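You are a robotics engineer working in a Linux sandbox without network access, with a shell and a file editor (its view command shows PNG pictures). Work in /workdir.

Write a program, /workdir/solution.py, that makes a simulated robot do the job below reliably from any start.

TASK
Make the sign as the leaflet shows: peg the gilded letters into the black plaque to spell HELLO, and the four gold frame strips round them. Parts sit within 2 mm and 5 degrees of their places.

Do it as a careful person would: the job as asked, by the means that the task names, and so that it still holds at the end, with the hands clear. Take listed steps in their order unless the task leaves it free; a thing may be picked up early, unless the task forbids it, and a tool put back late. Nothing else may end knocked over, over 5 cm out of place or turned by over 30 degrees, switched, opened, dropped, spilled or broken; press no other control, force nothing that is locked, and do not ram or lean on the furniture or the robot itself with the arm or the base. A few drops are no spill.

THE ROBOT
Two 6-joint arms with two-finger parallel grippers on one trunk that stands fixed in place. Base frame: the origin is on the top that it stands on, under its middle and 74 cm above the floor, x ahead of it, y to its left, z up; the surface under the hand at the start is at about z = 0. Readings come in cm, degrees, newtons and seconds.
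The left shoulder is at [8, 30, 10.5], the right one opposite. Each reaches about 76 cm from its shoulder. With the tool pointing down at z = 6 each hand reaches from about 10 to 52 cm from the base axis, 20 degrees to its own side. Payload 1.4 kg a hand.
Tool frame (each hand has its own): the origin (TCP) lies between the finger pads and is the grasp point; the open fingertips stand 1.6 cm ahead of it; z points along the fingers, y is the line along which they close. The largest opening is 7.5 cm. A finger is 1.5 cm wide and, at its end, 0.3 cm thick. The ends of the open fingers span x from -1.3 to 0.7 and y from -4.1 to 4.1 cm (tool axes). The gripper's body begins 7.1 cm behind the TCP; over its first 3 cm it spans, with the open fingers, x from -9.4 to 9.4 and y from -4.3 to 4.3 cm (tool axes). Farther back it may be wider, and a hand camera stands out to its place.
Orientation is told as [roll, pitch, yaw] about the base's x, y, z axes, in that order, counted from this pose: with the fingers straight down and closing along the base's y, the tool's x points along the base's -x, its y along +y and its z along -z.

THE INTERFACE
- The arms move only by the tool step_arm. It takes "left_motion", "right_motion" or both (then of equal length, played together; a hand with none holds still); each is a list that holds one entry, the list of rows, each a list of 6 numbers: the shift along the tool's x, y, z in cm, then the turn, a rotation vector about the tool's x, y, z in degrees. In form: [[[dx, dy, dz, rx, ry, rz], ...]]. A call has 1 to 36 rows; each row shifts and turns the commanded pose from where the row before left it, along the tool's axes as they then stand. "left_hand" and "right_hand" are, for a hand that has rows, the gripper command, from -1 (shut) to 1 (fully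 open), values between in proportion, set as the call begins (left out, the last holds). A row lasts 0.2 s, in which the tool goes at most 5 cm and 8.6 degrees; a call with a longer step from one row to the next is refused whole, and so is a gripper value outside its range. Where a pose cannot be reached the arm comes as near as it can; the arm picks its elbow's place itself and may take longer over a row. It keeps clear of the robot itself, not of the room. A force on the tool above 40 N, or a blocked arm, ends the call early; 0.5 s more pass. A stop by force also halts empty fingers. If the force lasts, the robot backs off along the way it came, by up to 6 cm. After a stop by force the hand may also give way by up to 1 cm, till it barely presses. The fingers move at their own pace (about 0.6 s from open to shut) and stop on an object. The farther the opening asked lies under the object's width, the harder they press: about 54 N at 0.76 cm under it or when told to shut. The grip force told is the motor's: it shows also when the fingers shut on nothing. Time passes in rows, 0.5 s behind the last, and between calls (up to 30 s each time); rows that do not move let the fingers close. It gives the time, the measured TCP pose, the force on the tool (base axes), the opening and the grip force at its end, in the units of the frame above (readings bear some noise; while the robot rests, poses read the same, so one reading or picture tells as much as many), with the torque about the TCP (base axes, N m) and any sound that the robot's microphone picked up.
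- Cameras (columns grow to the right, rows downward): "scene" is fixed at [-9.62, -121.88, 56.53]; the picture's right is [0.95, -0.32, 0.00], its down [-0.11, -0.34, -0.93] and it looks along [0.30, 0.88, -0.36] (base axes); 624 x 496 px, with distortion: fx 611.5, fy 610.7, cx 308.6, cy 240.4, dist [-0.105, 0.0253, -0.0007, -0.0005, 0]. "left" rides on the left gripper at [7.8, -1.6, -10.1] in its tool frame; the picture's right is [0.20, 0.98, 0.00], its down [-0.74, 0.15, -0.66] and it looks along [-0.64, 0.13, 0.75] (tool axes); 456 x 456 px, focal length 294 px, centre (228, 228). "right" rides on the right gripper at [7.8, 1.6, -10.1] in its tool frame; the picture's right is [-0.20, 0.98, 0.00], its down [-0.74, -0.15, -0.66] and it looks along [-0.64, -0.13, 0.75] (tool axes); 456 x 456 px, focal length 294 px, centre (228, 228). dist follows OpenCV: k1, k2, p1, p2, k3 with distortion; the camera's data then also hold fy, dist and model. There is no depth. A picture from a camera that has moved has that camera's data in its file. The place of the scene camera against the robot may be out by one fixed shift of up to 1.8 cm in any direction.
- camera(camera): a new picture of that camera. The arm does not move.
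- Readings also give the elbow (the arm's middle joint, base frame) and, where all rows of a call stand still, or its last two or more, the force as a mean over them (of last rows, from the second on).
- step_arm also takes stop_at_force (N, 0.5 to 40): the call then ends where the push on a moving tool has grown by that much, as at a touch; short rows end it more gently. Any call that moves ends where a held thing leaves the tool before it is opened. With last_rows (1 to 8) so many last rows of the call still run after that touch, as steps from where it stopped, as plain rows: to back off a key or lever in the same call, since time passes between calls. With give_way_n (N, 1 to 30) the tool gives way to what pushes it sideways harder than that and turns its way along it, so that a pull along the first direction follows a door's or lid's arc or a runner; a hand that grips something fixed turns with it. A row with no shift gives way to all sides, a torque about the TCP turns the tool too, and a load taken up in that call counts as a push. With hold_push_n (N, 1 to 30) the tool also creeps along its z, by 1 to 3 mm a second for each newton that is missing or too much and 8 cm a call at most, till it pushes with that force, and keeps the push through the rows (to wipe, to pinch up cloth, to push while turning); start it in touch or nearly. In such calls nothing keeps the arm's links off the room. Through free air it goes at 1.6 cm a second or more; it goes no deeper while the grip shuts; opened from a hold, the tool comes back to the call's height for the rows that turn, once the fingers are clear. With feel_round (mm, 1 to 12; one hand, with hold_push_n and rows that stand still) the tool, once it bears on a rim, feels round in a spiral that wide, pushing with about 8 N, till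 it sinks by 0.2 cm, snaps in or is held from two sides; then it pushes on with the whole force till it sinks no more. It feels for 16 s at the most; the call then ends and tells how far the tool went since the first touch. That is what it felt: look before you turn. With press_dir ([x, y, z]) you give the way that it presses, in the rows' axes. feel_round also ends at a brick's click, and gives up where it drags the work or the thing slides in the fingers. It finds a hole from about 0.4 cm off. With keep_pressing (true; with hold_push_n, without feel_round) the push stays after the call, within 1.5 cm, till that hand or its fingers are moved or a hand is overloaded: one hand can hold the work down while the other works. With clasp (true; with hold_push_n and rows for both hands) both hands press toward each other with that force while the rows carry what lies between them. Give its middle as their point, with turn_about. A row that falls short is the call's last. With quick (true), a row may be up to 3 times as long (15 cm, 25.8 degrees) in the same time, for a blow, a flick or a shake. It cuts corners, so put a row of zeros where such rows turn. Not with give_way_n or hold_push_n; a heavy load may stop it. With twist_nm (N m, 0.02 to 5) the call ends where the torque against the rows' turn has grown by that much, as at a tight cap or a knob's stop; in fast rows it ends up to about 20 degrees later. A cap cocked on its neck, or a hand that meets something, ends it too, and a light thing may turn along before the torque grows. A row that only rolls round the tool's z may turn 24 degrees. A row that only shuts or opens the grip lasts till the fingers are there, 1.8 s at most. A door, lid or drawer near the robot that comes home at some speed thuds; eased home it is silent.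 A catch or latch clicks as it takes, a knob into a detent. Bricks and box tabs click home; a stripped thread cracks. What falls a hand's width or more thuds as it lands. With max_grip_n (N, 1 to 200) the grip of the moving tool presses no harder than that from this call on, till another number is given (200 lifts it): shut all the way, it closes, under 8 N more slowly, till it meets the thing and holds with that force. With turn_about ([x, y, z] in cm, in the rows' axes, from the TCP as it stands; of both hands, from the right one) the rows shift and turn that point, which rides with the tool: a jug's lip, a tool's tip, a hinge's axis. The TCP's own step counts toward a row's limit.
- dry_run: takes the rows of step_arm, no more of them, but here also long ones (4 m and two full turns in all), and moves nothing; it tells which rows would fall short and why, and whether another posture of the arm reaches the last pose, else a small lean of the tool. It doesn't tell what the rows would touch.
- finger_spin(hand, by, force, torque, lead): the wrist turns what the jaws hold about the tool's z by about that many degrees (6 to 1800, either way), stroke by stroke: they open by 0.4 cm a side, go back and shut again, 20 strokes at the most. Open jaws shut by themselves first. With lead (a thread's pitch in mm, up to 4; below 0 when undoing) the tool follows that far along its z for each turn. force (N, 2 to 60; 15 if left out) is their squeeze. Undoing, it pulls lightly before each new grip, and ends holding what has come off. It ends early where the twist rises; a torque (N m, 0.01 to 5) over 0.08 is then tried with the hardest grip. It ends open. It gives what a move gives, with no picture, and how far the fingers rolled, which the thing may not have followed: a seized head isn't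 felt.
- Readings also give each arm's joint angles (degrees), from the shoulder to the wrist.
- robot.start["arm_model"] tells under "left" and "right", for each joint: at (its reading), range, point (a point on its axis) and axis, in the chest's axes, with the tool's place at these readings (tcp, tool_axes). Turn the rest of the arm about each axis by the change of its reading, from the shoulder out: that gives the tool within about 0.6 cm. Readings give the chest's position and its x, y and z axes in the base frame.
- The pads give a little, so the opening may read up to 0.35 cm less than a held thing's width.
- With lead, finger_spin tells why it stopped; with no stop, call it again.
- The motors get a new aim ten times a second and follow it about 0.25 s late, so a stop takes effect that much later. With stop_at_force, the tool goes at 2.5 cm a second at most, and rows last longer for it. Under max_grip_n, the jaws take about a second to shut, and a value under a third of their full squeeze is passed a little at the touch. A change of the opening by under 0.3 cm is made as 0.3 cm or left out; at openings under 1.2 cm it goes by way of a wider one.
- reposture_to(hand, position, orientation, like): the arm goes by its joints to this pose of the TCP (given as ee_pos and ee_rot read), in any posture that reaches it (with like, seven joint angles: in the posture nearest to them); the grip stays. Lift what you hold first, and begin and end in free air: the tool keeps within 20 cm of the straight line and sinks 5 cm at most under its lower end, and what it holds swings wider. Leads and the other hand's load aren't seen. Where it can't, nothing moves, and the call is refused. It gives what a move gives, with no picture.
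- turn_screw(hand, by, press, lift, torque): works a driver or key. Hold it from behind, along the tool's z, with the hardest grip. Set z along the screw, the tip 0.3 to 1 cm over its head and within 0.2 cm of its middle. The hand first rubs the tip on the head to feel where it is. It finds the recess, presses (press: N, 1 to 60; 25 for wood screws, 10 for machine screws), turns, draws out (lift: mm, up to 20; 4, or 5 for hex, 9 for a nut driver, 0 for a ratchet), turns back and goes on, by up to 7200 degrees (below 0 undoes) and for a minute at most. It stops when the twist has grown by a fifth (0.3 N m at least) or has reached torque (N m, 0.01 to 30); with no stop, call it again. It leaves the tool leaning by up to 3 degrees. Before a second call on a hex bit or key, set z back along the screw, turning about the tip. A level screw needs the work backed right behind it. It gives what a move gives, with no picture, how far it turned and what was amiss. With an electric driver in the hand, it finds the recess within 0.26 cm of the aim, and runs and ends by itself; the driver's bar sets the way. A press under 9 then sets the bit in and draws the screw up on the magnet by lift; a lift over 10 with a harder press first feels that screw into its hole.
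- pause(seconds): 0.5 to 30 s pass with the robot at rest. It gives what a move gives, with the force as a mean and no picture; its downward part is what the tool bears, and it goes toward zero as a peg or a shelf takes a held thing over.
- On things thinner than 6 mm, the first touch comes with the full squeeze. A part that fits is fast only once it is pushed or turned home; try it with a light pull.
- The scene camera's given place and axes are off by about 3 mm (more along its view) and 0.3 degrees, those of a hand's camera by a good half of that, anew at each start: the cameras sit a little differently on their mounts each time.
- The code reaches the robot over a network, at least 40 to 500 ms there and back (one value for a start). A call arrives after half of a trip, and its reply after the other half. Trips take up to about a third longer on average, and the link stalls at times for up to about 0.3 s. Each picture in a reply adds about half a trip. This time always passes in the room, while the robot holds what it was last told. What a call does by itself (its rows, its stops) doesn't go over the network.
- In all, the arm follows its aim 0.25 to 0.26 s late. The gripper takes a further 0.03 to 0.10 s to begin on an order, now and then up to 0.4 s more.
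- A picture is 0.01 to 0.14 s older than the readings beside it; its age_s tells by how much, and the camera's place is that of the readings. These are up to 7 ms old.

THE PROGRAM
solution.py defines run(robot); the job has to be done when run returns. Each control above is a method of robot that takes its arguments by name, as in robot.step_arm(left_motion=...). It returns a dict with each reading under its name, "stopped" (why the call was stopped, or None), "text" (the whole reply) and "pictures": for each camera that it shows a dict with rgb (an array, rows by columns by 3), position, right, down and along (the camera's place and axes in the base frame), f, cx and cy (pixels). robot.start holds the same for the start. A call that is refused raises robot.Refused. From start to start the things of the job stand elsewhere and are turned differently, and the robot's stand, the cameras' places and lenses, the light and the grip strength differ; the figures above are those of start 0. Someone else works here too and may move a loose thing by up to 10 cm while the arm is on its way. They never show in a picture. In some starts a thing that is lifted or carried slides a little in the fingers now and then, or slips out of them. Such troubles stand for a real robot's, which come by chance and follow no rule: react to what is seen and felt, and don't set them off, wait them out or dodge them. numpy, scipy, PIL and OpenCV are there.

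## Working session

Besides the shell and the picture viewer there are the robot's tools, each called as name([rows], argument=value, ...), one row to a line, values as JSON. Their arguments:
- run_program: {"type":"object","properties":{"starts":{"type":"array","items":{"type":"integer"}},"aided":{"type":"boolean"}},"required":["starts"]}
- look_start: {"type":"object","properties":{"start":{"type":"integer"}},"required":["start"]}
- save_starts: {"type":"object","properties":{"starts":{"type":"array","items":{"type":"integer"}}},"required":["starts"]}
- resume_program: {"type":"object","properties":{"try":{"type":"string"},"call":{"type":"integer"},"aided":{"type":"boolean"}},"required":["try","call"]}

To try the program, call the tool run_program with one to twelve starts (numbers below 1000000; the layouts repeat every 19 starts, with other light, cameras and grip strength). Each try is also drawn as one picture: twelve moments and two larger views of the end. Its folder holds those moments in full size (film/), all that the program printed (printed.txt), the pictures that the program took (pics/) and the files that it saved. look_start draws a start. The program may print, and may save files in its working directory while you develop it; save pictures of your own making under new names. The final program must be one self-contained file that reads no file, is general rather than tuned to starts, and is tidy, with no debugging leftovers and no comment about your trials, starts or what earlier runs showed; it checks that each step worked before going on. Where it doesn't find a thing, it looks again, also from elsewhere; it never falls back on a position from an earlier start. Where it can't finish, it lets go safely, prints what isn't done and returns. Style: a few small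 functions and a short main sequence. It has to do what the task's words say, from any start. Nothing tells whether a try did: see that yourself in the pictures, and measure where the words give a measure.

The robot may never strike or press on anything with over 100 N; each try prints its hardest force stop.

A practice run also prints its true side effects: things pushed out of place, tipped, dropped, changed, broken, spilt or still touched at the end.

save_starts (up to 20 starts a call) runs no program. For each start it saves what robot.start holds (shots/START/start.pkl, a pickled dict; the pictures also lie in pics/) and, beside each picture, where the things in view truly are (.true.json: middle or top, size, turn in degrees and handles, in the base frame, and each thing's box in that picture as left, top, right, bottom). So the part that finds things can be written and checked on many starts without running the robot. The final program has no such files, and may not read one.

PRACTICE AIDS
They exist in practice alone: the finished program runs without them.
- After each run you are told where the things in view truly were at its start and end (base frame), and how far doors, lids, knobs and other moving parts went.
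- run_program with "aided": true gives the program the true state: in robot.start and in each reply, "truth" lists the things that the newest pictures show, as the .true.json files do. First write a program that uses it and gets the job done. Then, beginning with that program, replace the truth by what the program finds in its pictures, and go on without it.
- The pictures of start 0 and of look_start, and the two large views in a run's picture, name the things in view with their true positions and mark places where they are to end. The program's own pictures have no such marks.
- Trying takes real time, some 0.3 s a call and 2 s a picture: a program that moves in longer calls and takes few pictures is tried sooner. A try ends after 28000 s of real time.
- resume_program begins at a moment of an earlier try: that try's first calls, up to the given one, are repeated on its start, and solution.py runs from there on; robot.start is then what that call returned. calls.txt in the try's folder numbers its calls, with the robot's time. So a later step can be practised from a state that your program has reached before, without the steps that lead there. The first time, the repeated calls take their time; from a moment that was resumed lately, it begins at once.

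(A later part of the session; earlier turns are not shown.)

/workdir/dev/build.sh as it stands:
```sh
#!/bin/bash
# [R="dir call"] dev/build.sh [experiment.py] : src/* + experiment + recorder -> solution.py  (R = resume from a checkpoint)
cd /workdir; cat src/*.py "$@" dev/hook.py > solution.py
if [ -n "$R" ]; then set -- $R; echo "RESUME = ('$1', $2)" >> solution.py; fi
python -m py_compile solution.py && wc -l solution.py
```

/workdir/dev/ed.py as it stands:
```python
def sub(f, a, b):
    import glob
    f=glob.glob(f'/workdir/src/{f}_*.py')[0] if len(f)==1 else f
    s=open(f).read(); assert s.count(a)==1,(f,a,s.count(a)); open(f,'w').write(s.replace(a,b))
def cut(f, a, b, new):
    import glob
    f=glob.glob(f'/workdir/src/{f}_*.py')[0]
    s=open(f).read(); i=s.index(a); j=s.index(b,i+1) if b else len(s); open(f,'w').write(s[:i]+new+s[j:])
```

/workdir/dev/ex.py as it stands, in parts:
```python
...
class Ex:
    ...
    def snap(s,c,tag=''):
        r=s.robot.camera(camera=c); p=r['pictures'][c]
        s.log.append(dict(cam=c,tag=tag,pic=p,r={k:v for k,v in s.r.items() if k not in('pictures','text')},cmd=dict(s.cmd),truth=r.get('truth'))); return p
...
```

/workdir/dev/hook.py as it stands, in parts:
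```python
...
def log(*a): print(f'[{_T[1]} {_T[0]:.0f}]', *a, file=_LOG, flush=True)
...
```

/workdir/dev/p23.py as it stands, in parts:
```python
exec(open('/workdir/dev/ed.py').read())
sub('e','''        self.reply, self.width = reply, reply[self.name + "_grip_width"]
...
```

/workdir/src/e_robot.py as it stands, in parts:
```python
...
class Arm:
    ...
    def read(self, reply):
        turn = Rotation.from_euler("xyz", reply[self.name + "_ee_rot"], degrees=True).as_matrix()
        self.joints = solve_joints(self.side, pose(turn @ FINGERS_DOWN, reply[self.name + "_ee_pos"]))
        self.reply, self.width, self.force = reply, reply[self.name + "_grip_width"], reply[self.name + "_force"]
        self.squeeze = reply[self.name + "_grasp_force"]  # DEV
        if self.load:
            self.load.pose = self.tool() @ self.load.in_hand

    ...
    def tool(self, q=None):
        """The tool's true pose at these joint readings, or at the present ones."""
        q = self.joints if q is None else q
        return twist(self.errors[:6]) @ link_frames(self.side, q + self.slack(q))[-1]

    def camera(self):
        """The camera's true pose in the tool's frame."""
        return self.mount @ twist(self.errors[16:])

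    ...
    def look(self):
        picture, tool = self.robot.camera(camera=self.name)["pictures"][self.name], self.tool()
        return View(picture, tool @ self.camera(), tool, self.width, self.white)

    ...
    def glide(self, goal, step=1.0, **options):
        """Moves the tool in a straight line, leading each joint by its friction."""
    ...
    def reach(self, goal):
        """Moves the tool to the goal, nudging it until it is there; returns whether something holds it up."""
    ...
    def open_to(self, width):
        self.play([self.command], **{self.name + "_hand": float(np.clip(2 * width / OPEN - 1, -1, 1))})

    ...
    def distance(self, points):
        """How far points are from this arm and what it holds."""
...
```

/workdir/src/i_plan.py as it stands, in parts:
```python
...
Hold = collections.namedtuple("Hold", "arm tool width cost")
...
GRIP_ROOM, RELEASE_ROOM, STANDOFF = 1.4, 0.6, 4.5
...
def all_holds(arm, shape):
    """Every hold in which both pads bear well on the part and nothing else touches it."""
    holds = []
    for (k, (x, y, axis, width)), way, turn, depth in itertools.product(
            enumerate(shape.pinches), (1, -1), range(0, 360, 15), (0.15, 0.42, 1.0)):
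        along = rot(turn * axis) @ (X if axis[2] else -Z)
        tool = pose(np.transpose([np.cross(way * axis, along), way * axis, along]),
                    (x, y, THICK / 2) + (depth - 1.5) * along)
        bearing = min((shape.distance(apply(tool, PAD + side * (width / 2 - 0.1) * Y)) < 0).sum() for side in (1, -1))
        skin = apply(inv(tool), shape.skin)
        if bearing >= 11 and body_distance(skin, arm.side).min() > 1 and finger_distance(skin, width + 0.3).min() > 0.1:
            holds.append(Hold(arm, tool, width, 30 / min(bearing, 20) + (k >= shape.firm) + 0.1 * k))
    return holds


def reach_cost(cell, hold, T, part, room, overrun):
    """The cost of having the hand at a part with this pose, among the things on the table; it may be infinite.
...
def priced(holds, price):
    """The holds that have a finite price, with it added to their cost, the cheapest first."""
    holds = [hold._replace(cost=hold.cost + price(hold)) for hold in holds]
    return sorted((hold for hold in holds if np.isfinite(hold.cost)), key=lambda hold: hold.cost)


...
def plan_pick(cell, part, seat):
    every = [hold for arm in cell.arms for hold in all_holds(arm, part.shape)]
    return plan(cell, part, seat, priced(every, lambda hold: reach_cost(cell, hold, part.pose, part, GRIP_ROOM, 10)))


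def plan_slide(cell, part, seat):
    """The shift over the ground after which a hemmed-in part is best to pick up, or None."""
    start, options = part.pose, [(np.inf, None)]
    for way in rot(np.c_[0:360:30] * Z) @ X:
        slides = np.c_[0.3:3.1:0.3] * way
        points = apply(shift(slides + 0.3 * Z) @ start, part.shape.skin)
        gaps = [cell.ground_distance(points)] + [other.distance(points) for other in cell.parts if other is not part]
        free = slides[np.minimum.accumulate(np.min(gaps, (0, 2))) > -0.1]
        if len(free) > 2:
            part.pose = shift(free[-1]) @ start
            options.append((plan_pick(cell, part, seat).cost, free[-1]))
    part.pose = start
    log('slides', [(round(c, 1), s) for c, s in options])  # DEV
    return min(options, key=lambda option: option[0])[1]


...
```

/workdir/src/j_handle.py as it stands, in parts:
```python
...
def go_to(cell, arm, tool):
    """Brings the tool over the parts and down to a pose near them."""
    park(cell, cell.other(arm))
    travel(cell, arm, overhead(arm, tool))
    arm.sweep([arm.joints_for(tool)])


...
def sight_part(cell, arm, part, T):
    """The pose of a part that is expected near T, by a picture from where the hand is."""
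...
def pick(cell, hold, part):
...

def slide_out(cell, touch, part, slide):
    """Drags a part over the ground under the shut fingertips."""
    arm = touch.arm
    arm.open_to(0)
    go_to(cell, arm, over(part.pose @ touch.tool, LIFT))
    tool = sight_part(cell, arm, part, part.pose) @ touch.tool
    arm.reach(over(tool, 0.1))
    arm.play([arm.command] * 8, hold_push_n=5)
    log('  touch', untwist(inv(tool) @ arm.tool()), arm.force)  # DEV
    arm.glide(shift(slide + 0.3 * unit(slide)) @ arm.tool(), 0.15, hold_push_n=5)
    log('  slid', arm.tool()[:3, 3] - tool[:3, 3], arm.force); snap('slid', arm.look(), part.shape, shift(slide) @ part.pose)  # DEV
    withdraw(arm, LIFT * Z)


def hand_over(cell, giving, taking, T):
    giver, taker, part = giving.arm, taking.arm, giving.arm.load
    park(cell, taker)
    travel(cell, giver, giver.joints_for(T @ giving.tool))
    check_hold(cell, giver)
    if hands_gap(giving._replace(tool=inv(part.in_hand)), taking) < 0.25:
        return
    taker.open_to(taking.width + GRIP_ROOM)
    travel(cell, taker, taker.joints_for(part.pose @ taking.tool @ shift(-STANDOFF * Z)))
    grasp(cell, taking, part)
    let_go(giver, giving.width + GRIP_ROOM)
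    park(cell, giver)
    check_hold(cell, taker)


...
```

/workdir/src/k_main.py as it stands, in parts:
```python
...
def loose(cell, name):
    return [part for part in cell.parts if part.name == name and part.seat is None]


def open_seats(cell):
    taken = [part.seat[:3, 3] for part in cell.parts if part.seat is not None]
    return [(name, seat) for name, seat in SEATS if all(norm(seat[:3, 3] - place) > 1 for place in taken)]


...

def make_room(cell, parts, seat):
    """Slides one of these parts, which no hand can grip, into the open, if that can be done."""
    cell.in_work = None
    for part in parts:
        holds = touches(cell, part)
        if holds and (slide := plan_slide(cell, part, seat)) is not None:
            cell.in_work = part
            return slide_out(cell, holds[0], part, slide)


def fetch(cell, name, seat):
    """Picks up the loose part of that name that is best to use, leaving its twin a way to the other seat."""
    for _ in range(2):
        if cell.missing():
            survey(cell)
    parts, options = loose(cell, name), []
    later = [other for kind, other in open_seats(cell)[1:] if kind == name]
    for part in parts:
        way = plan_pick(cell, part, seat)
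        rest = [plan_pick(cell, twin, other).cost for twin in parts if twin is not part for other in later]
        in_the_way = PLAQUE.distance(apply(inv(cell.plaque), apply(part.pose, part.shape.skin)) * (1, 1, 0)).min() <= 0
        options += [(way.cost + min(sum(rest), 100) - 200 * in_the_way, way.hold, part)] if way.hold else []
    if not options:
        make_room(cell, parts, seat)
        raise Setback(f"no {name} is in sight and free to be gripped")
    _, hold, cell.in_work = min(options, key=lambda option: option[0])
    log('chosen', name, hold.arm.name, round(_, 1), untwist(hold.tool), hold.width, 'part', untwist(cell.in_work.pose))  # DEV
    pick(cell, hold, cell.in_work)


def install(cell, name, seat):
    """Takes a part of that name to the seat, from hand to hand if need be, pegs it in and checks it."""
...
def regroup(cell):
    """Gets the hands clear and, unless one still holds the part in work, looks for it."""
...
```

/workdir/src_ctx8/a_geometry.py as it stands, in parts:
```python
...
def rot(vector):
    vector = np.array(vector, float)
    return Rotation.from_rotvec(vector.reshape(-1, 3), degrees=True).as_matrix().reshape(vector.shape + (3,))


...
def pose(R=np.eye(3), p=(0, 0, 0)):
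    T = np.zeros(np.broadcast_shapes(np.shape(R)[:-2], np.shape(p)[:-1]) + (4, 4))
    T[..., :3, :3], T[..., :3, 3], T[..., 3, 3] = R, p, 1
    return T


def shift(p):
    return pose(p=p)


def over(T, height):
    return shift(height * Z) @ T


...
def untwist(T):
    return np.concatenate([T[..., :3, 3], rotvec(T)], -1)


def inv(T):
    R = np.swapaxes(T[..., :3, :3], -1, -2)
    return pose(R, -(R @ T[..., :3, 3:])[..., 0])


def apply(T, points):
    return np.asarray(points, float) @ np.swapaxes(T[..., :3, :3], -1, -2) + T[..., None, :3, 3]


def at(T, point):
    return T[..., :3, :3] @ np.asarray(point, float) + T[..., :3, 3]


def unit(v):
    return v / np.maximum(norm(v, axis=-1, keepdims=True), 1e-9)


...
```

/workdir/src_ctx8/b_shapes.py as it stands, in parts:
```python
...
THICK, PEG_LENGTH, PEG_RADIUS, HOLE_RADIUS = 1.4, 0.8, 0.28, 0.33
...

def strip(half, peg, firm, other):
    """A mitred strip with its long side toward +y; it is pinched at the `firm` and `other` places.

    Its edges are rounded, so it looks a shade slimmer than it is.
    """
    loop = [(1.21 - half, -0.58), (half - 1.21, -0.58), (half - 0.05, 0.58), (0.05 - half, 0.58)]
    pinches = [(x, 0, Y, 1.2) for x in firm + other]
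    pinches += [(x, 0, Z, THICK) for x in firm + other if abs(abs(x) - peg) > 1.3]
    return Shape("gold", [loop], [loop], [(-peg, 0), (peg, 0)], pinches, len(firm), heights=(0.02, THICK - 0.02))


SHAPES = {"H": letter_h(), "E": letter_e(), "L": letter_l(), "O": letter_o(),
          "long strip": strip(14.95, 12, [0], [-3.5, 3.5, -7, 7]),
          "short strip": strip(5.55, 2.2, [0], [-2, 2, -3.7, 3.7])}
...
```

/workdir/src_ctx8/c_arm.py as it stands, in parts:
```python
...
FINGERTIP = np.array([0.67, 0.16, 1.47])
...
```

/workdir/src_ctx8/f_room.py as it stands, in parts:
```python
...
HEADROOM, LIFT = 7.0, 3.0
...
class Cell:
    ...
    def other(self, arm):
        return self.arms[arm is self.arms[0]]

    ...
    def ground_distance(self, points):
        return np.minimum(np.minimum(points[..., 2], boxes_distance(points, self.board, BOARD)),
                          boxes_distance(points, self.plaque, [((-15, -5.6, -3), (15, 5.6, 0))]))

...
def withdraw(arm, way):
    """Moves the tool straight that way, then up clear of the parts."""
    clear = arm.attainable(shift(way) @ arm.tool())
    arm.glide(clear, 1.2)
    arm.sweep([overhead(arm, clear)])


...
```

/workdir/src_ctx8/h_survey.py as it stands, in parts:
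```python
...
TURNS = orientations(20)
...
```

```bash
cd /workdir && cp -r src src_ctx9 && cat > dev/p24.py <<'E'
exec(open('/workdir/dev/ed.py').read())
sub('b', '''    pinches = [(x, 0, Y, 1.2) for x in firm + other]
    pinches += [(x, 0, Z, THICK) for x in firm + other if abs(abs(x) - peg) > 1.3]
''', '''    pinches = [(x, 0, axis, width) for places in (firm + other, ends) for axis, width in ((Y, 1.2), (Z, THICK))
               for x in places if axis is Y or abs(abs(x) - peg) > 1.3]
''')
sub('b', '''def strip(half, peg, firm, other):
    """A mitred strip with its long side toward +y; it is pinched at the `firm` and `other` places.
''', '''def strip(half, peg, firm, other, ends=()):
    """A mitred strip with its long side toward +y; it is pinched at the `firm` and `other` places, or by its `ends`.
''')
sub('b', '[-3.5, 3.5, -7, 7]),', '[-3.5, 3.5, -7, 7], [-10.6, 10.6, -13.35, 13.35]),')
sub('i', '''            holds.append(Hold(arm, tool, width, 30 / min(bearing, 20) + (k >= shape.firm) + 0.1 * k))
''', '''            cost = 30 / min(bearing, 20) + (k >= shape.firm) + 0.1 * k + 6 * max(abs(x) - 7, 0)
            holds.append(Hold(arm, tool, width, cost))
''')
cut('i', 'def plan_slide(', None, '''def pushes(cell, part, way):
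    """Holds with the shut fingertips just behind a part that is to go that way, the cheapest first."""
    line = at(part.pose, part.shape.middle) - np.c_[17:0:-0.1] * way
    spot = line[np.argmax(part.distance(line) < 0.8)] - 0.2 * Z
    turns = TURNS[(TURNS[:, 2, 2] < -0.85) & (np.abs(TURNS[:, :, 1] @ way) > 0.95)]
    tools = inv(part.pose) @ pose(turns, spot) @ shift(-FINGERTIP[2] * Z)
    holds = [Hold(arm, tool, 0, 0) for arm in cell.arms for tool in tools]
    return priced(holds, lambda hold: reach_cost(cell, hold, part.pose, part, 0, 0))


def plan_push(cell, part, seat):
    """The hold and the shift over the ground after which a hemmed-in part is best to pick up, or Nones."""
    start, options = part.pose, [(np.inf, None, None)]
    for way in rot(np.c_[0:360:45] * Z) @ unit(start[:3, 0] * (1, 1, 0)):
        slides = np.c_[0.5:6.1:0.5] * way
        points = apply(shift(slides + 0.3 * Z) @ start, part.shape.skin)
        gaps = [cell.ground_distance(points)] + [other.distance(points) for other in cell.parts if other is not part]
        free = slides[np.minimum.accumulate(np.min(gaps, (0, 2))) > -0.1]
        holds = pushes(cell, part, way)
        if holds and len(free) > 2:
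            part.pose = shift(free[-2]) @ start
            options.append((min(plan_pick(cell, part, seat).cost, 200) + holds[0].cost, holds[0], free[-2]))
            part.pose = start
    log('pushes', [(round(c, 1), s) for c, _, s in options])  # DEV
    return min(options, key=lambda option: option[0])[1:]
''')
cut('j', 'def slide_out(', 'def hand_over(', '''def push_out(cell, hold, part, slide):
    """Pushes a part over the ground with the shut fingertips."""
    arm = hold.arm
    arm.open_to(0)
    go_to(cell, arm, over(part.pose @ hold.tool, LIFT))
    if not arm.reach(sight_part(cell, arm, part, part.pose) @ hold.tool):
        arm.glide(shift(slide + 0.5 * unit(slide)) @ arm.tool(), 0.4, stop_at_force=14)
    log('  pushed along', at(arm.tool(), 0 * Z) - at(part.pose @ hold.tool, 0 * Z), arm.force); snap('slid', arm.look(), part.shape, shift(slide) @ part.pose)  # DEV
    withdraw(arm, LIFT * Z - 0.3 * unit(slide))


''')
cut('k', 'def make_room(', 'def fetch(', '''def make_room(cell, parts, seat):
    """Pushes one of these parts, which no hand can grip, into the open, if that can be done."""
    cell.in_work = None
    for part in parts:
        hold, slide = plan_push(cell, part, seat)
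        if hold:
            cell.in_work = part
            return push_out(cell, hold, part, slide)


''')
E
python dev/p24.py && R="028_start98 376" dev/build.sh
```

```text
2010 solution.py
```

resume_program(try="028_start98", call=376)

```text
start 98: the program ran to its end; ended at 1203 s after 179 calls; force stops 0; side effects: none; picture: runs/032_start98/film.png
truly, at the start (base frame, cm): gilded letter middle [29.4, -38.3, 2.2], turned 124.0 degrees; gilded letter middle [20.3, 24.5, 1.1], turned 165.0 degrees; gilded letter middle [51.7, 20.5, 1.1], turned -80.0 degrees; gilded letter middle [27.8, 34.6, 1.1], turned 101.0 degrees; gilded letter middle [36.3, 35.6, 1.1], turned -151.0 degrees; long frame strip middle [40.7, -5.0, 2.4], turned -90.0 degrees; long frame strip middle [45.5, -5.0, 2.4], turned 90.0 degrees; short frame strip middle [37.2, -43.5, 1.3], turned 136.0 degrees; short frame strip middle [37.6, -23.9, 1.7], turned 161.0 degrees; black sign plaque middle [30.1, -5.0, 1.8], turned -90.0 degrees; sign project board middle [35.7, -5.0, 1.1], turned -90.0 degrees; sign leaflet middle [61.5, -7.7, 13.3], turned -93.0 degrees
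truly, at the end (base frame, cm): gilded letter middle [30.1, 4.5, 2.7], turned 90.0 degrees; gilded letter middle [30.1, -0.3, 2.7], turned -90.0 degrees; gilded letter middle [30.1, -9.8, 2.7], turned -91.0 degrees; gilded letter middle [30.1, -5.1, 2.7], turned -90.0 degrees; gilded letter middle [30.1, -14.7, 2.7], turned 90.0 degrees; long frame strip middle [25.0, -5.1, 2.7], turned -90.0 degrees; long frame strip middle [35.1, -5.1, 2.7], turned 90.0 degrees; short frame strip middle [30.0, -19.5, 2.7], turned 0.0 degrees; short frame strip middle [30.0, 9.3, 2.7], turned -180.0 degrees
The sign is made.
```

```bash
cd /workdir && cut -c1-220 runs/032_start98/log.txt | grep -v "  sign" | head -40
```

```text
[376 0] == checkpoint long strip
[376 0] chosen long strip left -157.8 [ 10.88  -1.04   0.7  -89.44 -11.77  11.77] 1.4 part [ 36.9   -0.02   2.05 -68.93 -70.63  67.3 ]
[381 854] sight [-0.02 -0.11 -0.01 -0.03  0.02 -0.04] 0.79 0.89
[383 857] sight [ 0.03 -0.   -0.01  0.    0.05  0.01] 0.77 0.87
[385 861] gripped 1.4 1.33 51.7 [ 0.27  0.01 -0.03  0.    0.78  0.06] [2.5, 1.1, 6.0]
[388 864]   in hand [-0.14  0.05 -0.   -0.   -0.04 -0.67] 0.64 0.91
[388 864] handover right [  0.     0.     2.05   0.   180.     0.  ] 1.2 [ 28.75 -17.78  14.51 -22.52 -37.5  125.77] 1.036984561325012
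[388 864] == checkpoint hand
[390 869]   in hand [-0.01 -0.   -0.   -0.   -0.06  0.17] 0.74 0.82
[394 878] sight [ 0.34  0.26 -0.09 -0.46 -0.53  0.63] 0.46 0.72
[396 880] sight [-0.08  0.04 -0.04 -0.18  0.04  0.17] 0.43 0.82
[398 884] gripped 1.2 1.12 51.6 [-0.07  0.06  0.    0.11 -0.26 -0.24] [-0.4, 0.2, 2.4]
[403 894]   in hand [-0.   -0.04 -0.   -0.01  0.   -0.18] 0.35 0.88
[403 894] == checkpoint peg
[409 903]   in hand [ 0.35 -0.02 -0.27  0.06  1.2   0.59] 0.78 0.84
[412 909]   in hand [ 0.02 -0.02  0.1   0.28 -0.33  0.05] 0.81 0.86
[412 909] line up [-0.02  0.03 -0.22 -0.02  0.06 -0.02] [-0.5, 0.4, 1.3]
[415 912]   in hand [ 0.02 -0.    0.02  0.14 -0.04 -0.04] 0.8 0.88
[415 912]   at [-0.09 -0.03 -0.19 -0.09 -0.07 -0.16] [1.4, 1.4, 6.0]
[417 920]   stopped: stopped in row 5 (right hand): the force on the tool changed by as much as was asked; the commanded pose now lies on the row's line, as far along as the tool got
[417 920]   pushed [-0.13 -0.04 -0.22 -0.13 -0.13 -0.19] [-2.2, -0.4, 2.3]
[426 934] seated long strip [-0.07 -0.08] 0.72 0.88; [-0.06 -0.07] 0.73 0.88; [-0.18  1.41] 0.32 0.79; flip 1.2
[426 934] == checkpoint short strip
[426 934] chosen short strip right 53.4 [  3.7   -1.35   0.7    0.   127.28 127.28] 1.4 part [ 37.14 -24.51   1.57 -85.99  14.83 -15.27]
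[431 954] sight [ 0.09  0.05  0.   -0.2   0.04  0.11] 0.47 0.84
[433 956] sight [ 0.02  0.09 -0.   -0.23  0.1   0.16] 0.54 0.85
[438 964] gripped 1.4 1.3 51.5 [-0.1  -0.   -0.02 -0.18 -0.09  0.28] [2.9, 0.3, 0.3]
[441 968]   in hand [-0.05 -0.02 -0.01  0.01 -0.1  -0.2 ] 0.39 0.86
[441 968] handover left [  0.     0.     2.05   0.   180.     0.  ] 1.2 [ 29.27   0.65  12.22 -39.12 -22.79  -9.81] 1.022728580314689
[441 968] == checkpoint hand
[443 973]   in hand [-0.01 -0.01 -0.    0.01 -0.09  0.17] 0.46 0.88
[447 980] sight [ 0.04 -0.08  0.06 -0.12 -0.03 -0.19] 0.71 0.76
[449 982] sight [-0.09 -0.11 -0.03 -0.03 -0.1  -0.31] 0.66 0.76
[452 988] gripped 1.2 1.12 51.7 [0.03 0.01 0.04 0.1  0.22 0.08] [-4.0, 2.2, -0.3]
[457 996]   in hand [-0.15  0.06 -0.    0.    0.07 -0.25] 0.72 0.81
[457 996] == checkpoint peg
[463 1006]   in hand [ 0.    0.01  0.05 -0.04 -0.83  0.31] 0.5 0.79
[466 1012]   in hand [ 0.   -0.01 -0.    0.08 -0.36  0.26] 0.55 0.85
[466 1012] line up [ 0.05  0.04 -0.03  0.05  0.03 -0.02] [-1.3, 1.9, 1.2]
[469 1016]   in hand [ 0.03  0.    0.01  0.11 -0.12  0.01] 0.57 0.88
```

```bash
cd /workdir && cat > dev/x_slide.py <<'E'

def truth(arm):
    r = arm.robot.camera(camera="scene")
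    log('   truth', [(t['name'][:5], t['centre'], t['yaw']) for t in r.get('truth', []) if 'strip' in t['name']])


def make_sign(cell):
    truth(cell.arms[0])
    seat = open_seats(cell)[0][1]
    t = time.process_time()
    part = loose(cell, "long strip")[0]
    hold, slide = plan_push(cell, part, seat)
    log('planned', time.process_time() - t, slide)
    for name, y, slide in (("long strip", 0, -4 * Y), ("short strip", -43, None), ("short strip", -24, None)):
        part = min(loose(cell, name), key=lambda p: abs(p.pose[1, 3] - y))
        if slide is None:
            hold, slide = plan_push(cell, part, open_seats(cell)[1][1])
        else:
            hold = pushes(cell, part, unit(slide))[0]
        log('== push', part.name, slide, untwist(part.pose))
        push_out(cell, hold, part, slide)
        truth(hold.arm)
        cell.in_work = part
        regroup(cell)
    part = loose(cell, "long strip")[0]
    every = [hold for arm in cell.arms for hold in all_holds(arm, part.shape) if abs(hold.tool[0, 3] + hold.tool[0, 2]) > 12.5]
    hold = priced(every, lambda hold: reach_cost(cell, hold, part.pose, part, GRIP_ROOM, 10))[0]
    log('end hold', untwist(hold.tool), hold.cost)
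    cell.in_work = part
    pick(cell, hold, part)
    install(cell, *open_seats(cell)[0])
    raise RuntimeError('enough')
E
R="028_start98 376" dev/build.sh dev/x_slide.py
```

```text
2042 solution.py
```

resume_program(try="028_start98", call=376, aided=true)

```text
start 98: the program ran to its end; ended at 862 s after 17 calls; force stops 0; side effects: none; picture: runs/033_start98/film.png
truly, at the start (base frame, cm): gilded letter middle [29.4, -38.3, 2.2], turned 124.0 degrees; gilded letter middle [20.3, 24.5, 1.1], turned 165.0 degrees; gilded letter middle [51.7, 20.5, 1.1], turned -80.0 degrees; gilded letter middle [27.8, 34.6, 1.1], turned 101.0 degrees; gilded letter middle [36.3, 35.6, 1.1], turned -151.0 degrees; long frame strip middle [40.7, -5.0, 2.4], turned -90.0 degrees; long frame strip middle [45.5, -5.0, 2.4], turned 90.0 degrees; short frame strip middle [37.2, -43.5, 1.3], turned 136.0 degrees; short frame strip middle [37.6, -23.9, 1.7], turned 161.0 degrees; black sign plaque middle [30.1, -5.0, 1.8], turned -90.0 degrees; sign project board middle [35.7, -5.0, 1.1], turned -90.0 degrees; sign leaflet middle [61.5, -7.7, 13.3], turned -93.0 degrees
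truly, at the end (base frame, cm): gilded letter middle [30.1, 4.5, 2.7], turned 90.0 degrees; gilded letter middle [30.1, -0.3, 2.7], turned -90.0 degrees; gilded letter middle [30.1, -9.8, 2.7], turned -91.0 degrees; gilded letter middle [30.1, -5.0, 2.7], turned -90.0 degrees; gilded letter middle [30.1, -14.7, 2.7], turned 90.0 degrees; long frame strip middle [36.8, 0.4, 2.1], turned -90.0 degrees; long frame strip middle [35.1, -5.1, 2.7], turned 90.0 degrees; short frame strip middle [37.2, -43.5, 1.3], turned 136.0 degrees; short frame strip middle [37.6, -23.9, 1.7], turned 161.0 degrees
377 Setback: list index out of range
381 Setback: list index out of range
384 Setback: list index out of range
387 Setback: list index out of range
390 Setback: list index out of range
393 Setback: list index out of range
Not done: pegging in the long strip, pegging in the short strip, pegging in the short strip, the last check of the sign
```

```bash
cd /workdir && cut -c1-260 runs/033_start98/log.txt | grep -v "  sign" | head -60
```

```text
[377 0]    truth [('long ', [36.8, 0.4, 2.1], -90.0), ('long ', [35.1, -5.1, 2.7], 90.0), ('short', [37.2, -43.5, 1.3], 136.0), ('short', [37.6, -23.9, 1.7], 161.0)]
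[377 0] pushes [(inf, None), (np.float64(26.3), array([0.03, 5.5 , 0.  ]))]
[377 0] planned 2.451175913 [0.03 5.5  0.  ]
[377 0] SETBACK list index out of range Traceback (most recent call last):
  File "solution.py", line 1936, in run
    make_sign(cell)
    ~~~~~~~~~^^^^^^
  File "solution.py", line 1963, in make_sign
    hold = pushes(cell, part, unit(slide))[0]
           ~~~~~~~~~~~~~~~~~~~~~~~~~~~~~~~^^^
IndexError: list index out of range

[381 850]    truth [('long ', [36.8, 0.4, 2.1], -90.0), ('long ', [35.1, -5.1, 2.7], 90.0), ('short', [37.2, -43.5, 1.3], 136.0), ('short', [37.6, -23.9, 1.7], 161.0)]
[381 850] SETBACK list index out of range Traceback (most recent call last):
  File "solution.py", line 1936, in run
    make_sign(cell)
    ~~~~~~~~~^^^^^^
  File "solution.py", line 1955, in make_sign
    part = loose(cell, "long strip")[0]
           ~~~~~~~~~~~~~~~~~~~~~~~~~^^^
IndexError: list index out of range

[384 853]    truth [('long ', [36.8, 0.4, 2.1], -90.0), ('long ', [35.1, -5.1, 2.7], 90.0), ('short', [37.2, -43.5, 1.3], 136.0), ('short', [37.6, -23.9, 1.7], 161.0)]
[384 853] SETBACK list index out of range Traceback (most recent call last):
  File "solution.py", line 1936, in run
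    make_sign(cell)
    ~~~~~~~~~^^^^^^
  File "solution.py", line 1955, in make_sign
    part = loose(cell, "long strip")[0]
           ~~~~~~~~~~~~~~~~~~~~~~~~~^^^
IndexError: list index out of range

[387 856]    truth [('long ', [36.8, 0.4, 2.1], -90.0), ('long ', [35.1, -5.1, 2.7], 90.0), ('short', [37.2, -43.5, 1.3], 136.0), ('short', [37.6, -23.9, 1.7], 161.0)]
[387 856] SETBACK list index out of range Traceback (most recent call last):
  File "solution.py", line 1936, in run
    make_sign(cell)
    ~~~~~~~~~^^^^^^
  File "solution.py", line 1955, in make_sign
    part = loose(cell, "long strip")[0]
           ~~~~~~~~~~~~~~~~~~~~~~~~~^^^
IndexError: list index out of range

[390 858]    truth [('long ', [36.8, 0.4, 2.1], -90.0), ('long ', [35.1, -5.1, 2.7], 90.0), ('short', [37.2, -43.5, 1.3], 136.0), ('short', [37.6, -23.9, 1.7], 161.0)]
[390 858] SETBACK list index out of range Traceback (most recent call last):
  File "solution.py", line 1936, in run
    make_sign(cell)
    ~~~~~~~~~^^^^^^
  File "solution.py", line 1955, in make_sign
    part = loose(cell, "long strip")[0]
           ~~~~~~~~~~~~~~~~~~~~~~~~~^^^
IndexError: list index out of range

[393 861]    truth [('long ', [36.8, 0.4, 2.1], -90.0), ('long ', [35.1, -5.1, 2.7], 90.0), ('short', [37.2, -43.5, 1.3], 136.0), ('short', [37.6, -23.9, 1.7], 161.0)]
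[393 861] SETBACK list index out of range Traceback (most recent call last):
  File "solution.py", line 1936, in run
    make_sign(cell)
    ~~~~~~~~~^^^^^^
  File "solution.py", line 1955, in make_sign
    part = loose(cell, "long strip")[0]
           ~~~~~~~~~~~~~~~~~~~~~~~~~^^^
```

```bash
cd /workdir && sed -i 's/("long strip", 0, -4 \* Y)/("long strip", 0, None)/; s/plan_push(cell, part, open_seats(cell)\[1\]\[1\])/plan_push(cell, part, open_seats(cell)[name == "short strip"][1])/' dev/x_slide.py && R="028_start98 376" dev/build.sh dev/x_slide.py
```

```text
2042 solution.py
```

resume_program(try="028_start98", call=376, aided=true)

```text
start 98: the program ran to its end; ended at 1144 s after 149 calls; force stops 0; side effects: none; picture: runs/034_start98/film.png
truly, at the start (base frame, cm): gilded letter middle [29.4, -38.3, 2.2], turned 124.0 degrees; gilded letter middle [20.3, 24.5, 1.1], turned 165.0 degrees; gilded letter middle [51.7, 20.5, 1.1], turned -80.0 degrees; gilded letter middle [27.8, 34.6, 1.1], turned 101.0 degrees; gilded letter middle [36.3, 35.6, 1.1], turned -151.0 degrees; long frame strip middle [40.7, -5.0, 2.4], turned -90.0 degrees; long frame strip middle [45.5, -5.0, 2.4], turned 90.0 degrees; short frame strip middle [37.2, -43.5, 1.3], turned 136.0 degrees; short frame strip middle [37.6, -23.9, 1.7], turned 161.0 degrees; black sign plaque middle [30.1, -5.0, 1.8], turned -90.0 degrees; sign project board middle [35.7, -5.0, 1.1], turned -90.0 degrees; sign leaflet middle [61.5, -7.7, 13.3], turned -93.0 degrees
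truly, at the end (base frame, cm): gilded letter middle [30.1, 4.6, 2.7], turned 90.0 degrees; gilded letter middle [30.1, -0.3, 2.7], turned -90.0 degrees; gilded letter middle [30.1, -9.8, 2.7], turned -91.0 degrees; gilded letter middle [30.1, -5.0, 2.7], turned -90.0 degrees; gilded letter middle [30.1, -14.7, 2.7], turned 90.0 degrees; long frame strip middle [25.1, -5.1, 2.7], turned -90.0 degrees; long frame strip middle [35.0, -5.1, 2.7], turned 90.0 degrees; short frame strip middle [32.9, -46.7, 0.6], turned 106.0 degrees; short frame strip middle [37.3, -24.7, 1.7], turned 159.0 degrees; black sign plaque middle [30.1, -5.0, 1.8], turned -90.0 degrees; sign project board middle [35.7, -5.0, 1.1], turned -90.0 degrees; sign leaflet middle [61.5, -7.7, 13.3], turned -93.0 degrees
Traceback (most recent call last):
  File "solution.py", line 2038, in run
    try: _run(robot)
         ~~~~^^^^^^^
  File "solution.py", line 1936, in run
    make_sign(cell)
    ~~~~~~~~~^^^^^^
  File "solution.py", line 1976, in make_sign
    raise RuntimeError('enough')
RuntimeError: enough
```

```bash
cd /workdir && cut -c1-330 runs/034_start98/log.txt | grep -v "  sign" | head -60
```

```text
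[377 0]    truth [('long ', [36.8, 0.4, 2.1], -90.0), ('long ', [35.1, -5.1, 2.7], 90.0), ('short', [37.2, -43.5, 1.3], 136.0), ('short', [37.6, -23.9, 1.7], 161.0)]
[377 0] pushes [(inf, None), (np.float64(26.3), array([0.03, 5.5 , 0.  ]))]
[377 0] planned 2.406548855 [0.03 5.5  0.  ]
[377 0] pushes [(inf, None), (np.float64(26.3), array([0.03, 5.5 , 0.  ]))]
[377 0] == push long strip [0.03 5.5  0.  ] [ 36.9   -0.02   2.05 -68.93 -70.63  67.3 ]
[382 856] sight [-0.11  0.01 -0.    0.    0.   -0.03] 0.62 0.89
[383 858]   stopped: stopped in row 5 (right hand): the force on the tool changed by as much as was asked; the commanded pose now lies on the row's line, as far along as the tool got
[383 858]   pushed along [-0.21  0.03  1.93] [-4.4, -0.6, 0.4]
[387 862]    truth [('long ', [36.8, 0.4, 2.1], -90.0), ('long ', [35.0, -5.1, 2.7], 90.0), ('short', [37.2, -43.5, 1.3], 136.0), ('short', [37.6, -23.9, 1.7], 161.0)]
[405 907] inspect long strip [ 36.89   0.     2.06 -68.94 -70.65  67.3 ] 50 [('lo', 47)] 0.63 0.85
[405 907] pushes [(inf, None), (np.float64(22.3), array([5.5, 0.1, 0. ])), (np.float64(23.6), array([1.39, 1.44, 0.  ])), (np.float64(23.5), array([-0.02,  1.  ,  0.  ])), (np.float64(23.5), array([-1.44,  1.39,  0.  ])), (np.float64(22.5), array([-5.5, -0.1,  0. ])), (np.float64(21.4), array([-3.82, -3.96,  0.  ]))]
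[405 907] == push short strip [-3.82 -3.96  0.  ] [ 37.15 -43.66   1.16  93.   -31.28 -39.17]
[410 925] sight [ 0.09  0.11 -0.    0.02 -0.    0.28] 0.44 0.81
[413 934]   pushed along [-4.17 -4.01 -0.29] [3.8, -2.8, -0.1]
[417 938]    truth [('long ', [36.8, 0.4, 2.1], -90.0), ('long ', [35.0, -5.1, 2.7], 90.0), ('short', [32.9, -46.7, 0.6], 106.0), ('short', [37.6, -23.9, 1.7], 161.0)]
[432 967] inspect short strip [ 32.84 -47.1    0.44  76.3  -57.68 -57.69] 38 [('sh', 30)] 0.46 0.75
[432 967] pushes [(inf, None), (np.float64(21.1), array([ 0.94, -0.33,  0.  ])), (np.float64(21.1), array([4.96, 2.38, 0.  ])), (np.float64(21.1), array([-2.83,  0.99,  0.  ])), (np.float64(21.0), array([-0.33, -0.94,  0.  ])), (np.float64(21.1), array([ 0.87, -1.8 ,  0.  ]))]
[432 967] == push short strip [-0.33 -0.94  0.  ] [ 37.14 -24.51   1.57 -85.99  14.83 -15.27]
[436 980] sight [ 0.04 -0.05 -0.   -0.07 -0.06 -0.42] 0.46 0.81
[438 984]   pushed along [-0.05 -1.03 -0.06] [4.8, 2.2, 1.9]
[442 988]    truth [('long ', [36.8, 0.4, 2.1], -90.0), ('long ', [35.0, -5.1, 2.7], 90.0), ('short', [32.9, -46.7, 0.6], 106.0), ('short', [37.3, -24.7, 1.7], 159.0)]
[459 1020] inspect short strip [ 36.98 -25.3    1.54 -86.61  16.15 -16.66] 36 [('sh', 30)] 0.38 0.78
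[459 1020] end hold [ 13.35  -0.5    0.7  -90.     0.    -0.  ] 43.48670584113377
[465 1038] sight [ 0.03 -0.09 -0.   -0.06 -0.03 -0.1 ] 0.75 0.92
[467 1040] sight [ 0.04  0.05 -0.   -0.06  0.01  0.03] 0.77 0.91
[470 1045] gripped 1.4 1.62 52.1 [ 0.    0.11 -0.08 -0.47  0.03 -0.1 ] [2.2, -2.0, 2.1]
[473 1049]   in hand [ 0.02 -0.02  0.    0.   -0.02  0.14] 0.66 0.9
[473 1049] handover right [ -0.35   0.     2.     0.   165.     0.  ] 1.2 [ 27.83  -8.53  23.47 -77.97 -38.16 125.59] 1.0085344083367438
[473 1049] == checkpoint hand
[475 1053]   in hand [ 0.01  0.01  0.    0.   -0.03 -0.7 ] 0.71 0.84
[480 1065] sight [-0.03  0.19  0.19 -0.44 -0.13  0.15] 0.18 0.58
[482 1068] sight [-0.1   0.13  0.19 -0.3  -0.09  0.12] 0.17 0.54
[484 1071] gripped 1.2 1.12 52.1 [-0.02 -0.08  0.05 -0.08 -0.13 -1.32] [-1.4, 2.2, 3.3]
[489 1081]   in hand [ 0.02  0.    0.   -0.01 -0.04 -0.33] 0.42 0.79
[489 1081] == checkpoint peg
[495 1092]   in hand [ 0.45 -0.06 -0.01  0.2   1.23  0.63] 0.78 0.84
[498 1097]   in hand [-0.01 -0.02  0.09  0.17 -0.06  0.08] 0.77 0.85
[498 1097] line up [ 0.05 -0.03  0.06  0.05 -0.07 -0.  ] [0.0, -1.3, 2.5]
[501 1102]   in hand [ 0.04 -0.01 -0.    0.15  0.2   0.04] 0.77 0.86
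[501 1102] line up [-0.09 -0.08  0.04 -0.09 -0.07 -0.05] [0.6, -0.2, 3.1]
[504 1106]   in hand [-0.01  0.    0.    0.14 -0.05 -0.04] 0.78 0.86
[504 1106] line up [-0.02  0.03  0.05 -0.02 -0.   -0.03] [0.2, -0.7, 1.4]
[505 1110]   stopped: stopped in row 5 (right hand): the force on the tool changed by as much as was asked; the commanded pose now lies on the row's line, as far along as the tool got
[507 1110]   in hand [-0.02  0.02 -0.1   0.25  0.51 -0.11] 0.77 0.86
[507 1110]   at [-0.04  0.04  0.85 -0.04  0.02  0.6 ] [-3.8, -4.1, 0.5]
[514 1122]   in hand [ 0.25 -0.11  0.35  0.19  0.42  0.29] 0.78 0.86
[514 1122]   at [-0.1  -0.01  0.1  -0.1  -0.09 -0.21] [1.3, 3.3, 2.0]
[516 1130]   stopped: stopped in row 5 (right hand): the force on the tool changed by as much as was asked; the commanded pose now lies on the row's line, as far along as the tool got
[516 1130]   pushed [-0.19 -0.02  0.03 -0.19 -0.23 -0.19] [-3.3, -2.4, 0.9]
[525 1144] seated long strip [ 0.02 -0.08] 0.71 0.90; [ 0.03 -0.08] 0.71 0.90; [0.56 0.17] 0.27 0.84; flip 1.0
[525 1144] Traceback (most recent call last):
  File "solution.py", line 2038, in run
    try: _run(robot)
         ~~~~^^^^^^^
  File "solution.py", line 1936, in run
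    make_sign(cell)
    ~~~~~~~~~^^^^^^
  File "solution.py", line 1976, in make_sign
    raise RuntimeError('enough')
RuntimeError: enough
```

```bash
cd /workdir && cat > dev/p25.py <<'E'
exec(open('/workdir/dev/ed.py').read())
sub('i', '''    spot = line[np.argmax(part.distance(line) < 0.8)] - 0.2 * Z
''', '''    spots = line[np.argmax(part.distance(line) < 0.8)] - 0.2 * Z + np.c_[[0, -0.55, 0.55]] * np.cross(way, Z)
''')
sub('i', '''    tools = inv(part.pose) @ pose(turns, spot) @ shift(-FINGERTIP[2] * Z)
    holds = [Hold(arm, tool, 0, 0) for arm in cell.arms for tool in tools]
''', '''    tools = inv(part.pose) @ pose(turns, spots[:, None]) @ shift(-FINGERTIP[2] * Z)
    holds = [Hold(arm, tool, 0, 0.1 * k) for arm in cell.arms for k, row in enumerate(tools) for tool in row]
''')
E
python dev/p25.py && cat > dev/x_slide.py <<'E'

def truth(arm):
    r = arm.robot.camera(camera="scene")
    log('   truth', [(t['name'][:5], t['centre'], t['yaw']) for t in r.get('truth', []) if 'strip' in t['name']])


def make_sign(cell):
    truth(cell.arms[0])
    seat = open_seats(cell)[0][1]
    t = time.process_time()
    part = loose(cell, "long strip")[0]
    hold, slide = plan_push(cell, part, seat)
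    log('planned', time.process_time() - t, slide, hold.cost, untwist(part.pose @ hold.tool))
    push_out(cell, hold, part, slide)
    truth(hold.arm)
    cell.in_work = part
    regroup(cell)
    install(cell, *open_seats(cell)[0])
    raise RuntimeError('enough')
E
R="028_start98 376" dev/build.sh dev/x_slide.py
```

```text
2029 solution.py
```

resume_program(try="028_start98", call=376, aided=true)

```text
start 98: the program ran to its end; ended at 1017 s after 87 calls; force stops 0; side effects: none; picture: runs/035_start98/film.png
truly, at the start (base frame, cm): gilded letter middle [29.4, -38.3, 2.2], turned 124.0 degrees; gilded letter middle [20.3, 24.5, 1.1], turned 165.0 degrees; gilded letter middle [51.7, 20.5, 1.1], turned -80.0 degrees; gilded letter middle [27.8, 34.6, 1.1], turned 101.0 degrees; gilded letter middle [36.3, 35.6, 1.1], turned -151.0 degrees; long frame strip middle [40.7, -5.0, 2.4], turned -90.0 degrees; long frame strip middle [45.5, -5.0, 2.4], turned 90.0 degrees; short frame strip middle [37.2, -43.5, 1.3], turned 136.0 degrees; short frame strip middle [37.6, -23.9, 1.7], turned 161.0 degrees; black sign plaque middle [30.1, -5.0, 1.8], turned -90.0 degrees; sign project board middle [35.7, -5.0, 1.1], turned -90.0 degrees; sign leaflet middle [61.5, -7.7, 13.3], turned -93.0 degrees
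truly, at the end (base frame, cm): gilded letter middle [30.1, 4.5, 2.7], turned 90.0 degrees; gilded letter middle [30.1, -0.3, 2.7], turned -90.0 degrees; gilded letter middle [30.1, -9.8, 2.7], turned -91.0 degrees; gilded letter middle [30.1, -5.1, 2.7], turned -90.0 degrees; gilded letter middle [30.1, -14.7, 2.7], turned 90.0 degrees; long frame strip middle [25.1, -5.1, 2.7], turned -90.0 degrees; long frame strip middle [35.0, -5.1, 2.7], turned 90.0 degrees; short frame strip middle [37.2, -43.5, 1.3], turned 136.0 degrees; short frame strip middle [37.6, -23.9, 1.7], turned 161.0 degrees; black sign plaque middle [30.1, -5.0, 1.8], turned -90.0 degrees; sign project board middle [35.7, -5.0, 1.1], turned -90.0 degrees; sign leaflet middle [61.5, -7.7, 13.3], turned -93.0 degrees
Traceback (most recent call last):
  File "solution.py", line 2025, in run
    try: _run(robot)
         ~~~~^^^^^^^
  File "solution.py", line 1936, in run
    make_sign(cell)
    ~~~~~~~~~^^^^^^
  File "solution.py", line 1963, in make_sign
    raise RuntimeError('enough')
RuntimeError: enough
```

```bash
cd /workdir && cut -c1-330 runs/035_start98/log.txt | grep -v "  sign" | head -20
```

```text
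[377 0]    truth [('long ', [36.8, 0.4, 2.1], -90.0), ('long ', [35.1, -5.1, 2.7], 90.0), ('short', [37.2, -43.5, 1.3], 136.0), ('short', [37.6, -23.9, 1.7], 161.0)]
[377 0] pushes [(inf, None), (np.float64(22.1), array([0.03, 5.5 , 0.  ]))]
[377 0] planned 3.377607711 [0.03 5.5  0.  ] 2.493254262936978 [ 36.63 -14.67   3.27   4.53 176.62 -21.24]
[382 856] sight [-0.06 -0.04 -0.    0.    0.   -0.31] 0.43 0.72
[384 863]   pushed along [-0.62  5.2   0.53] [-2.7, -2.8, 6.5]
[388 867]    truth [('long ', [36.8, 1.0, 2.1], -90.0), ('long ', [35.0, -5.1, 2.7], 90.0), ('short', [37.2, -43.5, 1.3], 136.0), ('short', [37.6, -23.9, 1.7], 161.0)]
[410 916] inspect long strip [ 36.9    0.62   2.04 -68.99 -70.7   67.33] 52 [('lo', 49)] 0.61 0.8
[410 916] chosen long strip left -158.1 [ 10.88  -1.04   0.7  -89.44 -11.77  11.77] 1.4 part [ 36.9    0.62   2.04 -68.99 -70.7   67.33]
[415 932] sight [ 0.07 -0.02 -0.   -0.07  0.03  0.04] 0.76 0.88
[417 934] sight [-0.08 -0.06 -0.01  0.03  0.05 -0.07] 0.79 0.86
[419 938] gripped 1.4 1.3 52.1 [ 0.04 -0.07  0.01 -0.11 -0.07 -0.4 ] [-3.4, 2.5, 0.6]
[422 941]   in hand [-0.1   0.05 -0.01  0.    0.03 -0.3 ] 0.64 0.92
[422 941] handover right [  0.     0.     2.05   0.   180.     0.  ] 1.2 [ 30.2   -7.32  16.12 -35.   -50.54 133.96] 1.0480387918612062
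[422 941] == checkpoint hand
[424 945]   in hand [-0.02 -0.    0.01  0.   -0.09  0.1 ] 0.79 0.85
[428 955] sight [ 0.16  0.08 -0.06 -0.   -0.03 -0.1 ] 0.4 0.75
[430 957] sight [-0.09 -0.03  0.   -0.07  0.03  0.04] 0.37 0.82
[432 961] gripped 1.2 1.12 52.8 [-0.21 -0.06  0.01  0.25 -0.39 -0.1 ] [-0.9, -0.9, 2.5]
[437 970]   in hand [-0.   -0.03 -0.   -0.01  0.06 -0.2 ] 0.34 0.84
[437 970] == checkpoint peg
```

```bash
cd /workdir && grep -n -A6 "^def box_distance" src/a_geometry.py && sed -n '/^def pushes/,$p' src/i_plan.py && cat dev/lib.py | head -50
```

```text
92:def box_distance(points, low, high):
93-    outside = np.maximum(np.asarray(low, points.dtype) - points, points - np.asarray(high, points.dtype))
94-    x, y, z = np.moveaxis(np.maximum(outside, 0), -1, 0)
95-    deepest = np.maximum(np.maximum(outside[..., 0], outside[..., 1]), outside[..., 2])
96-    return np.sqrt(x * x + y * y + z * z) + np.minimum(deepest, 0)
97-
98-
def pushes(cell, part, way):
    """Holds with the shut fingertips just behind a part that is to go that way, the cheapest first."""
    line = at(part.pose, part.shape.middle) - np.c_[17:0:-0.1] * way
    spots = line[np.argmax(part.distance(line) < 0.8)] - 0.2 * Z + np.c_[[0, -0.55, 0.55]] * np.cross(way, Z)
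    turns = TURNS[(TURNS[:, 2, 2] < -0.85) & (np.abs(TURNS[:, :, 1] @ way) > 0.95)]
    tools = inv(part.pose) @ pose(turns, spots[:, None]) @ shift(-FINGERTIP[2] * Z)
    holds = [Hold(arm, tool, 0, 0.1 * k) for arm in cell.arms for k, row in enumerate(tools) for tool in row]
    return priced(holds, lambda hold: reach_cost(cell, hold, part.pose, part, 0, 0))


def plan_push(cell, part, seat):
    """The hold and the shift over the ground after which a hemmed-in part is best to pick up, or Nones."""
    start, options = part.pose, [(np.inf, None, None)]
    for way in rot(np.c_[0:360:45] * Z) @ unit(start[:3, 0] * (1, 1, 0)):
        slides = np.c_[0.5:6.1:0.5] * way
        points = apply(shift(slides + 0.3 * Z) @ start, part.shape.skin)
        gaps = [cell.ground_distance(points)] + [other.distance(points) for other in cell.parts if other is not part]
        free = slides[np.minimum.accumulate(np.min(gaps, (0, 2))) > -0.1]
        holds = pushes(cell, part, way)
        if holds and len(free) > 2:
            part.pose = shift(free[-2]) @ start
            options.append((min(plan_pick(cell, part, seat).cost, 200) + holds[0].cost, holds[0], free[-2]))
            part.pose = start
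    log('pushes', [(round(c, 1), s) for c, _, s in options])  # DEV
    return min(options, key=lambda option: option[0])[1:]
import glob,pickle,sys,time
sys.path.insert(0,'/workdir/dev')
exec(compile(''.join(open(f).read() for f in sorted(glob.glob('/workdir/src/*.py'))),'sol','exec'))
from mont import mont
np.set_printoptions(precision=2,suppress=True,linewidth=250)
def overlay(view,items,scale=3,half=55,centre=None):
    sh,T=items[0]; c=view.project(at(T,sh.middle) if centre is None else centre).round().astype(int); c=np.clip(c,half,455-half)
    im=cv2.resize(np.clip((view.rgb/255.)**.75*280,0,255).astype(np.uint8)[c[1]-half:c[1]+half,c[0]-half:c[0]+half],None,fx=scale,fy=scale,interpolation=cv2.INTER_CUBIC)
    for sh,T in items:
        for p in visible_edges(sh,T,view)[1]:
            cv2.circle(im,tuple((((p-c+half+.5)*scale-.5)*4).round().astype(int)),3,(0,255,0),-1,cv2.LINE_AA,2)
    return im

def log(*a): print(*a)
def records(d):
    f=open(d+'/rec.pkl','rb'); out=[]
    while True:
        try: out.append(pickle.load(f))
        except EOFError: return out
def decoded(r):
    return dict(r,pictures={c:dict(p,rgb=cv2.imdecode(p['rgb'],1)) for c,p in r['pictures'].items()})
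class Diverged(BaseException): pass
class Replay:
    class Refused(Exception): pass
    def __init__(s,d,stop=10**9): s.R=records(d); s.start=decoded(s.R[0][2]); s.k=0; s.stop=stop; s.last=s.start
    def __getattr__(s,name):
        def call(**kw):
            s.k+=1
            if s.k>=min(len(s.R),s.stop) or s.R[s.k][0]!=name: raise Diverged(s.k)
            r=s.R[s.k][2]
            if 'refused' in r: raise s.Refused(r['refused'])
            s.last=decoded(r); return s.last
        return call
def unplain(x):
    if isinstance(x,tuple) and x[0]=='view':
        v=View.__new__(View); v.__dict__.update(x[1]); return v
    return [unplain(y) for y in x] if isinstance(x,list) else x
def kept(f): return unplain(pickle.load(open(f,'rb')))
def dataset(d):
    R=records(d)
    def mk(x):
        if isinstance(x,tuple) and x[0]=='view':
            x=x[1]; v=View(decoded(R[x['call']][2])['pictures'][x['arm']],x['camera'],x['tool'],x['width'],x['white']); v.arm=x['arm']; return v
        return [mk(y) for y in x] if isinstance(x,list) else x
    S,out,truth=mk(pickle.load(open(d+'/views.pkl','rb')))
    return S,out,truth,pickle.load(open(d+'/cal.pkl','rb'))[2]
def bright(v): return np.clip((v.rgb/255.)**.75*280,0,255).astype(np.uint8)
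def true_frame(truth,P):
    t=[t for t in truth if 'plaque' in t['name']][0]
    return P@inv(pose(rot(t['yaw']*Z),(*t['centre'][:2],2.4)))
```

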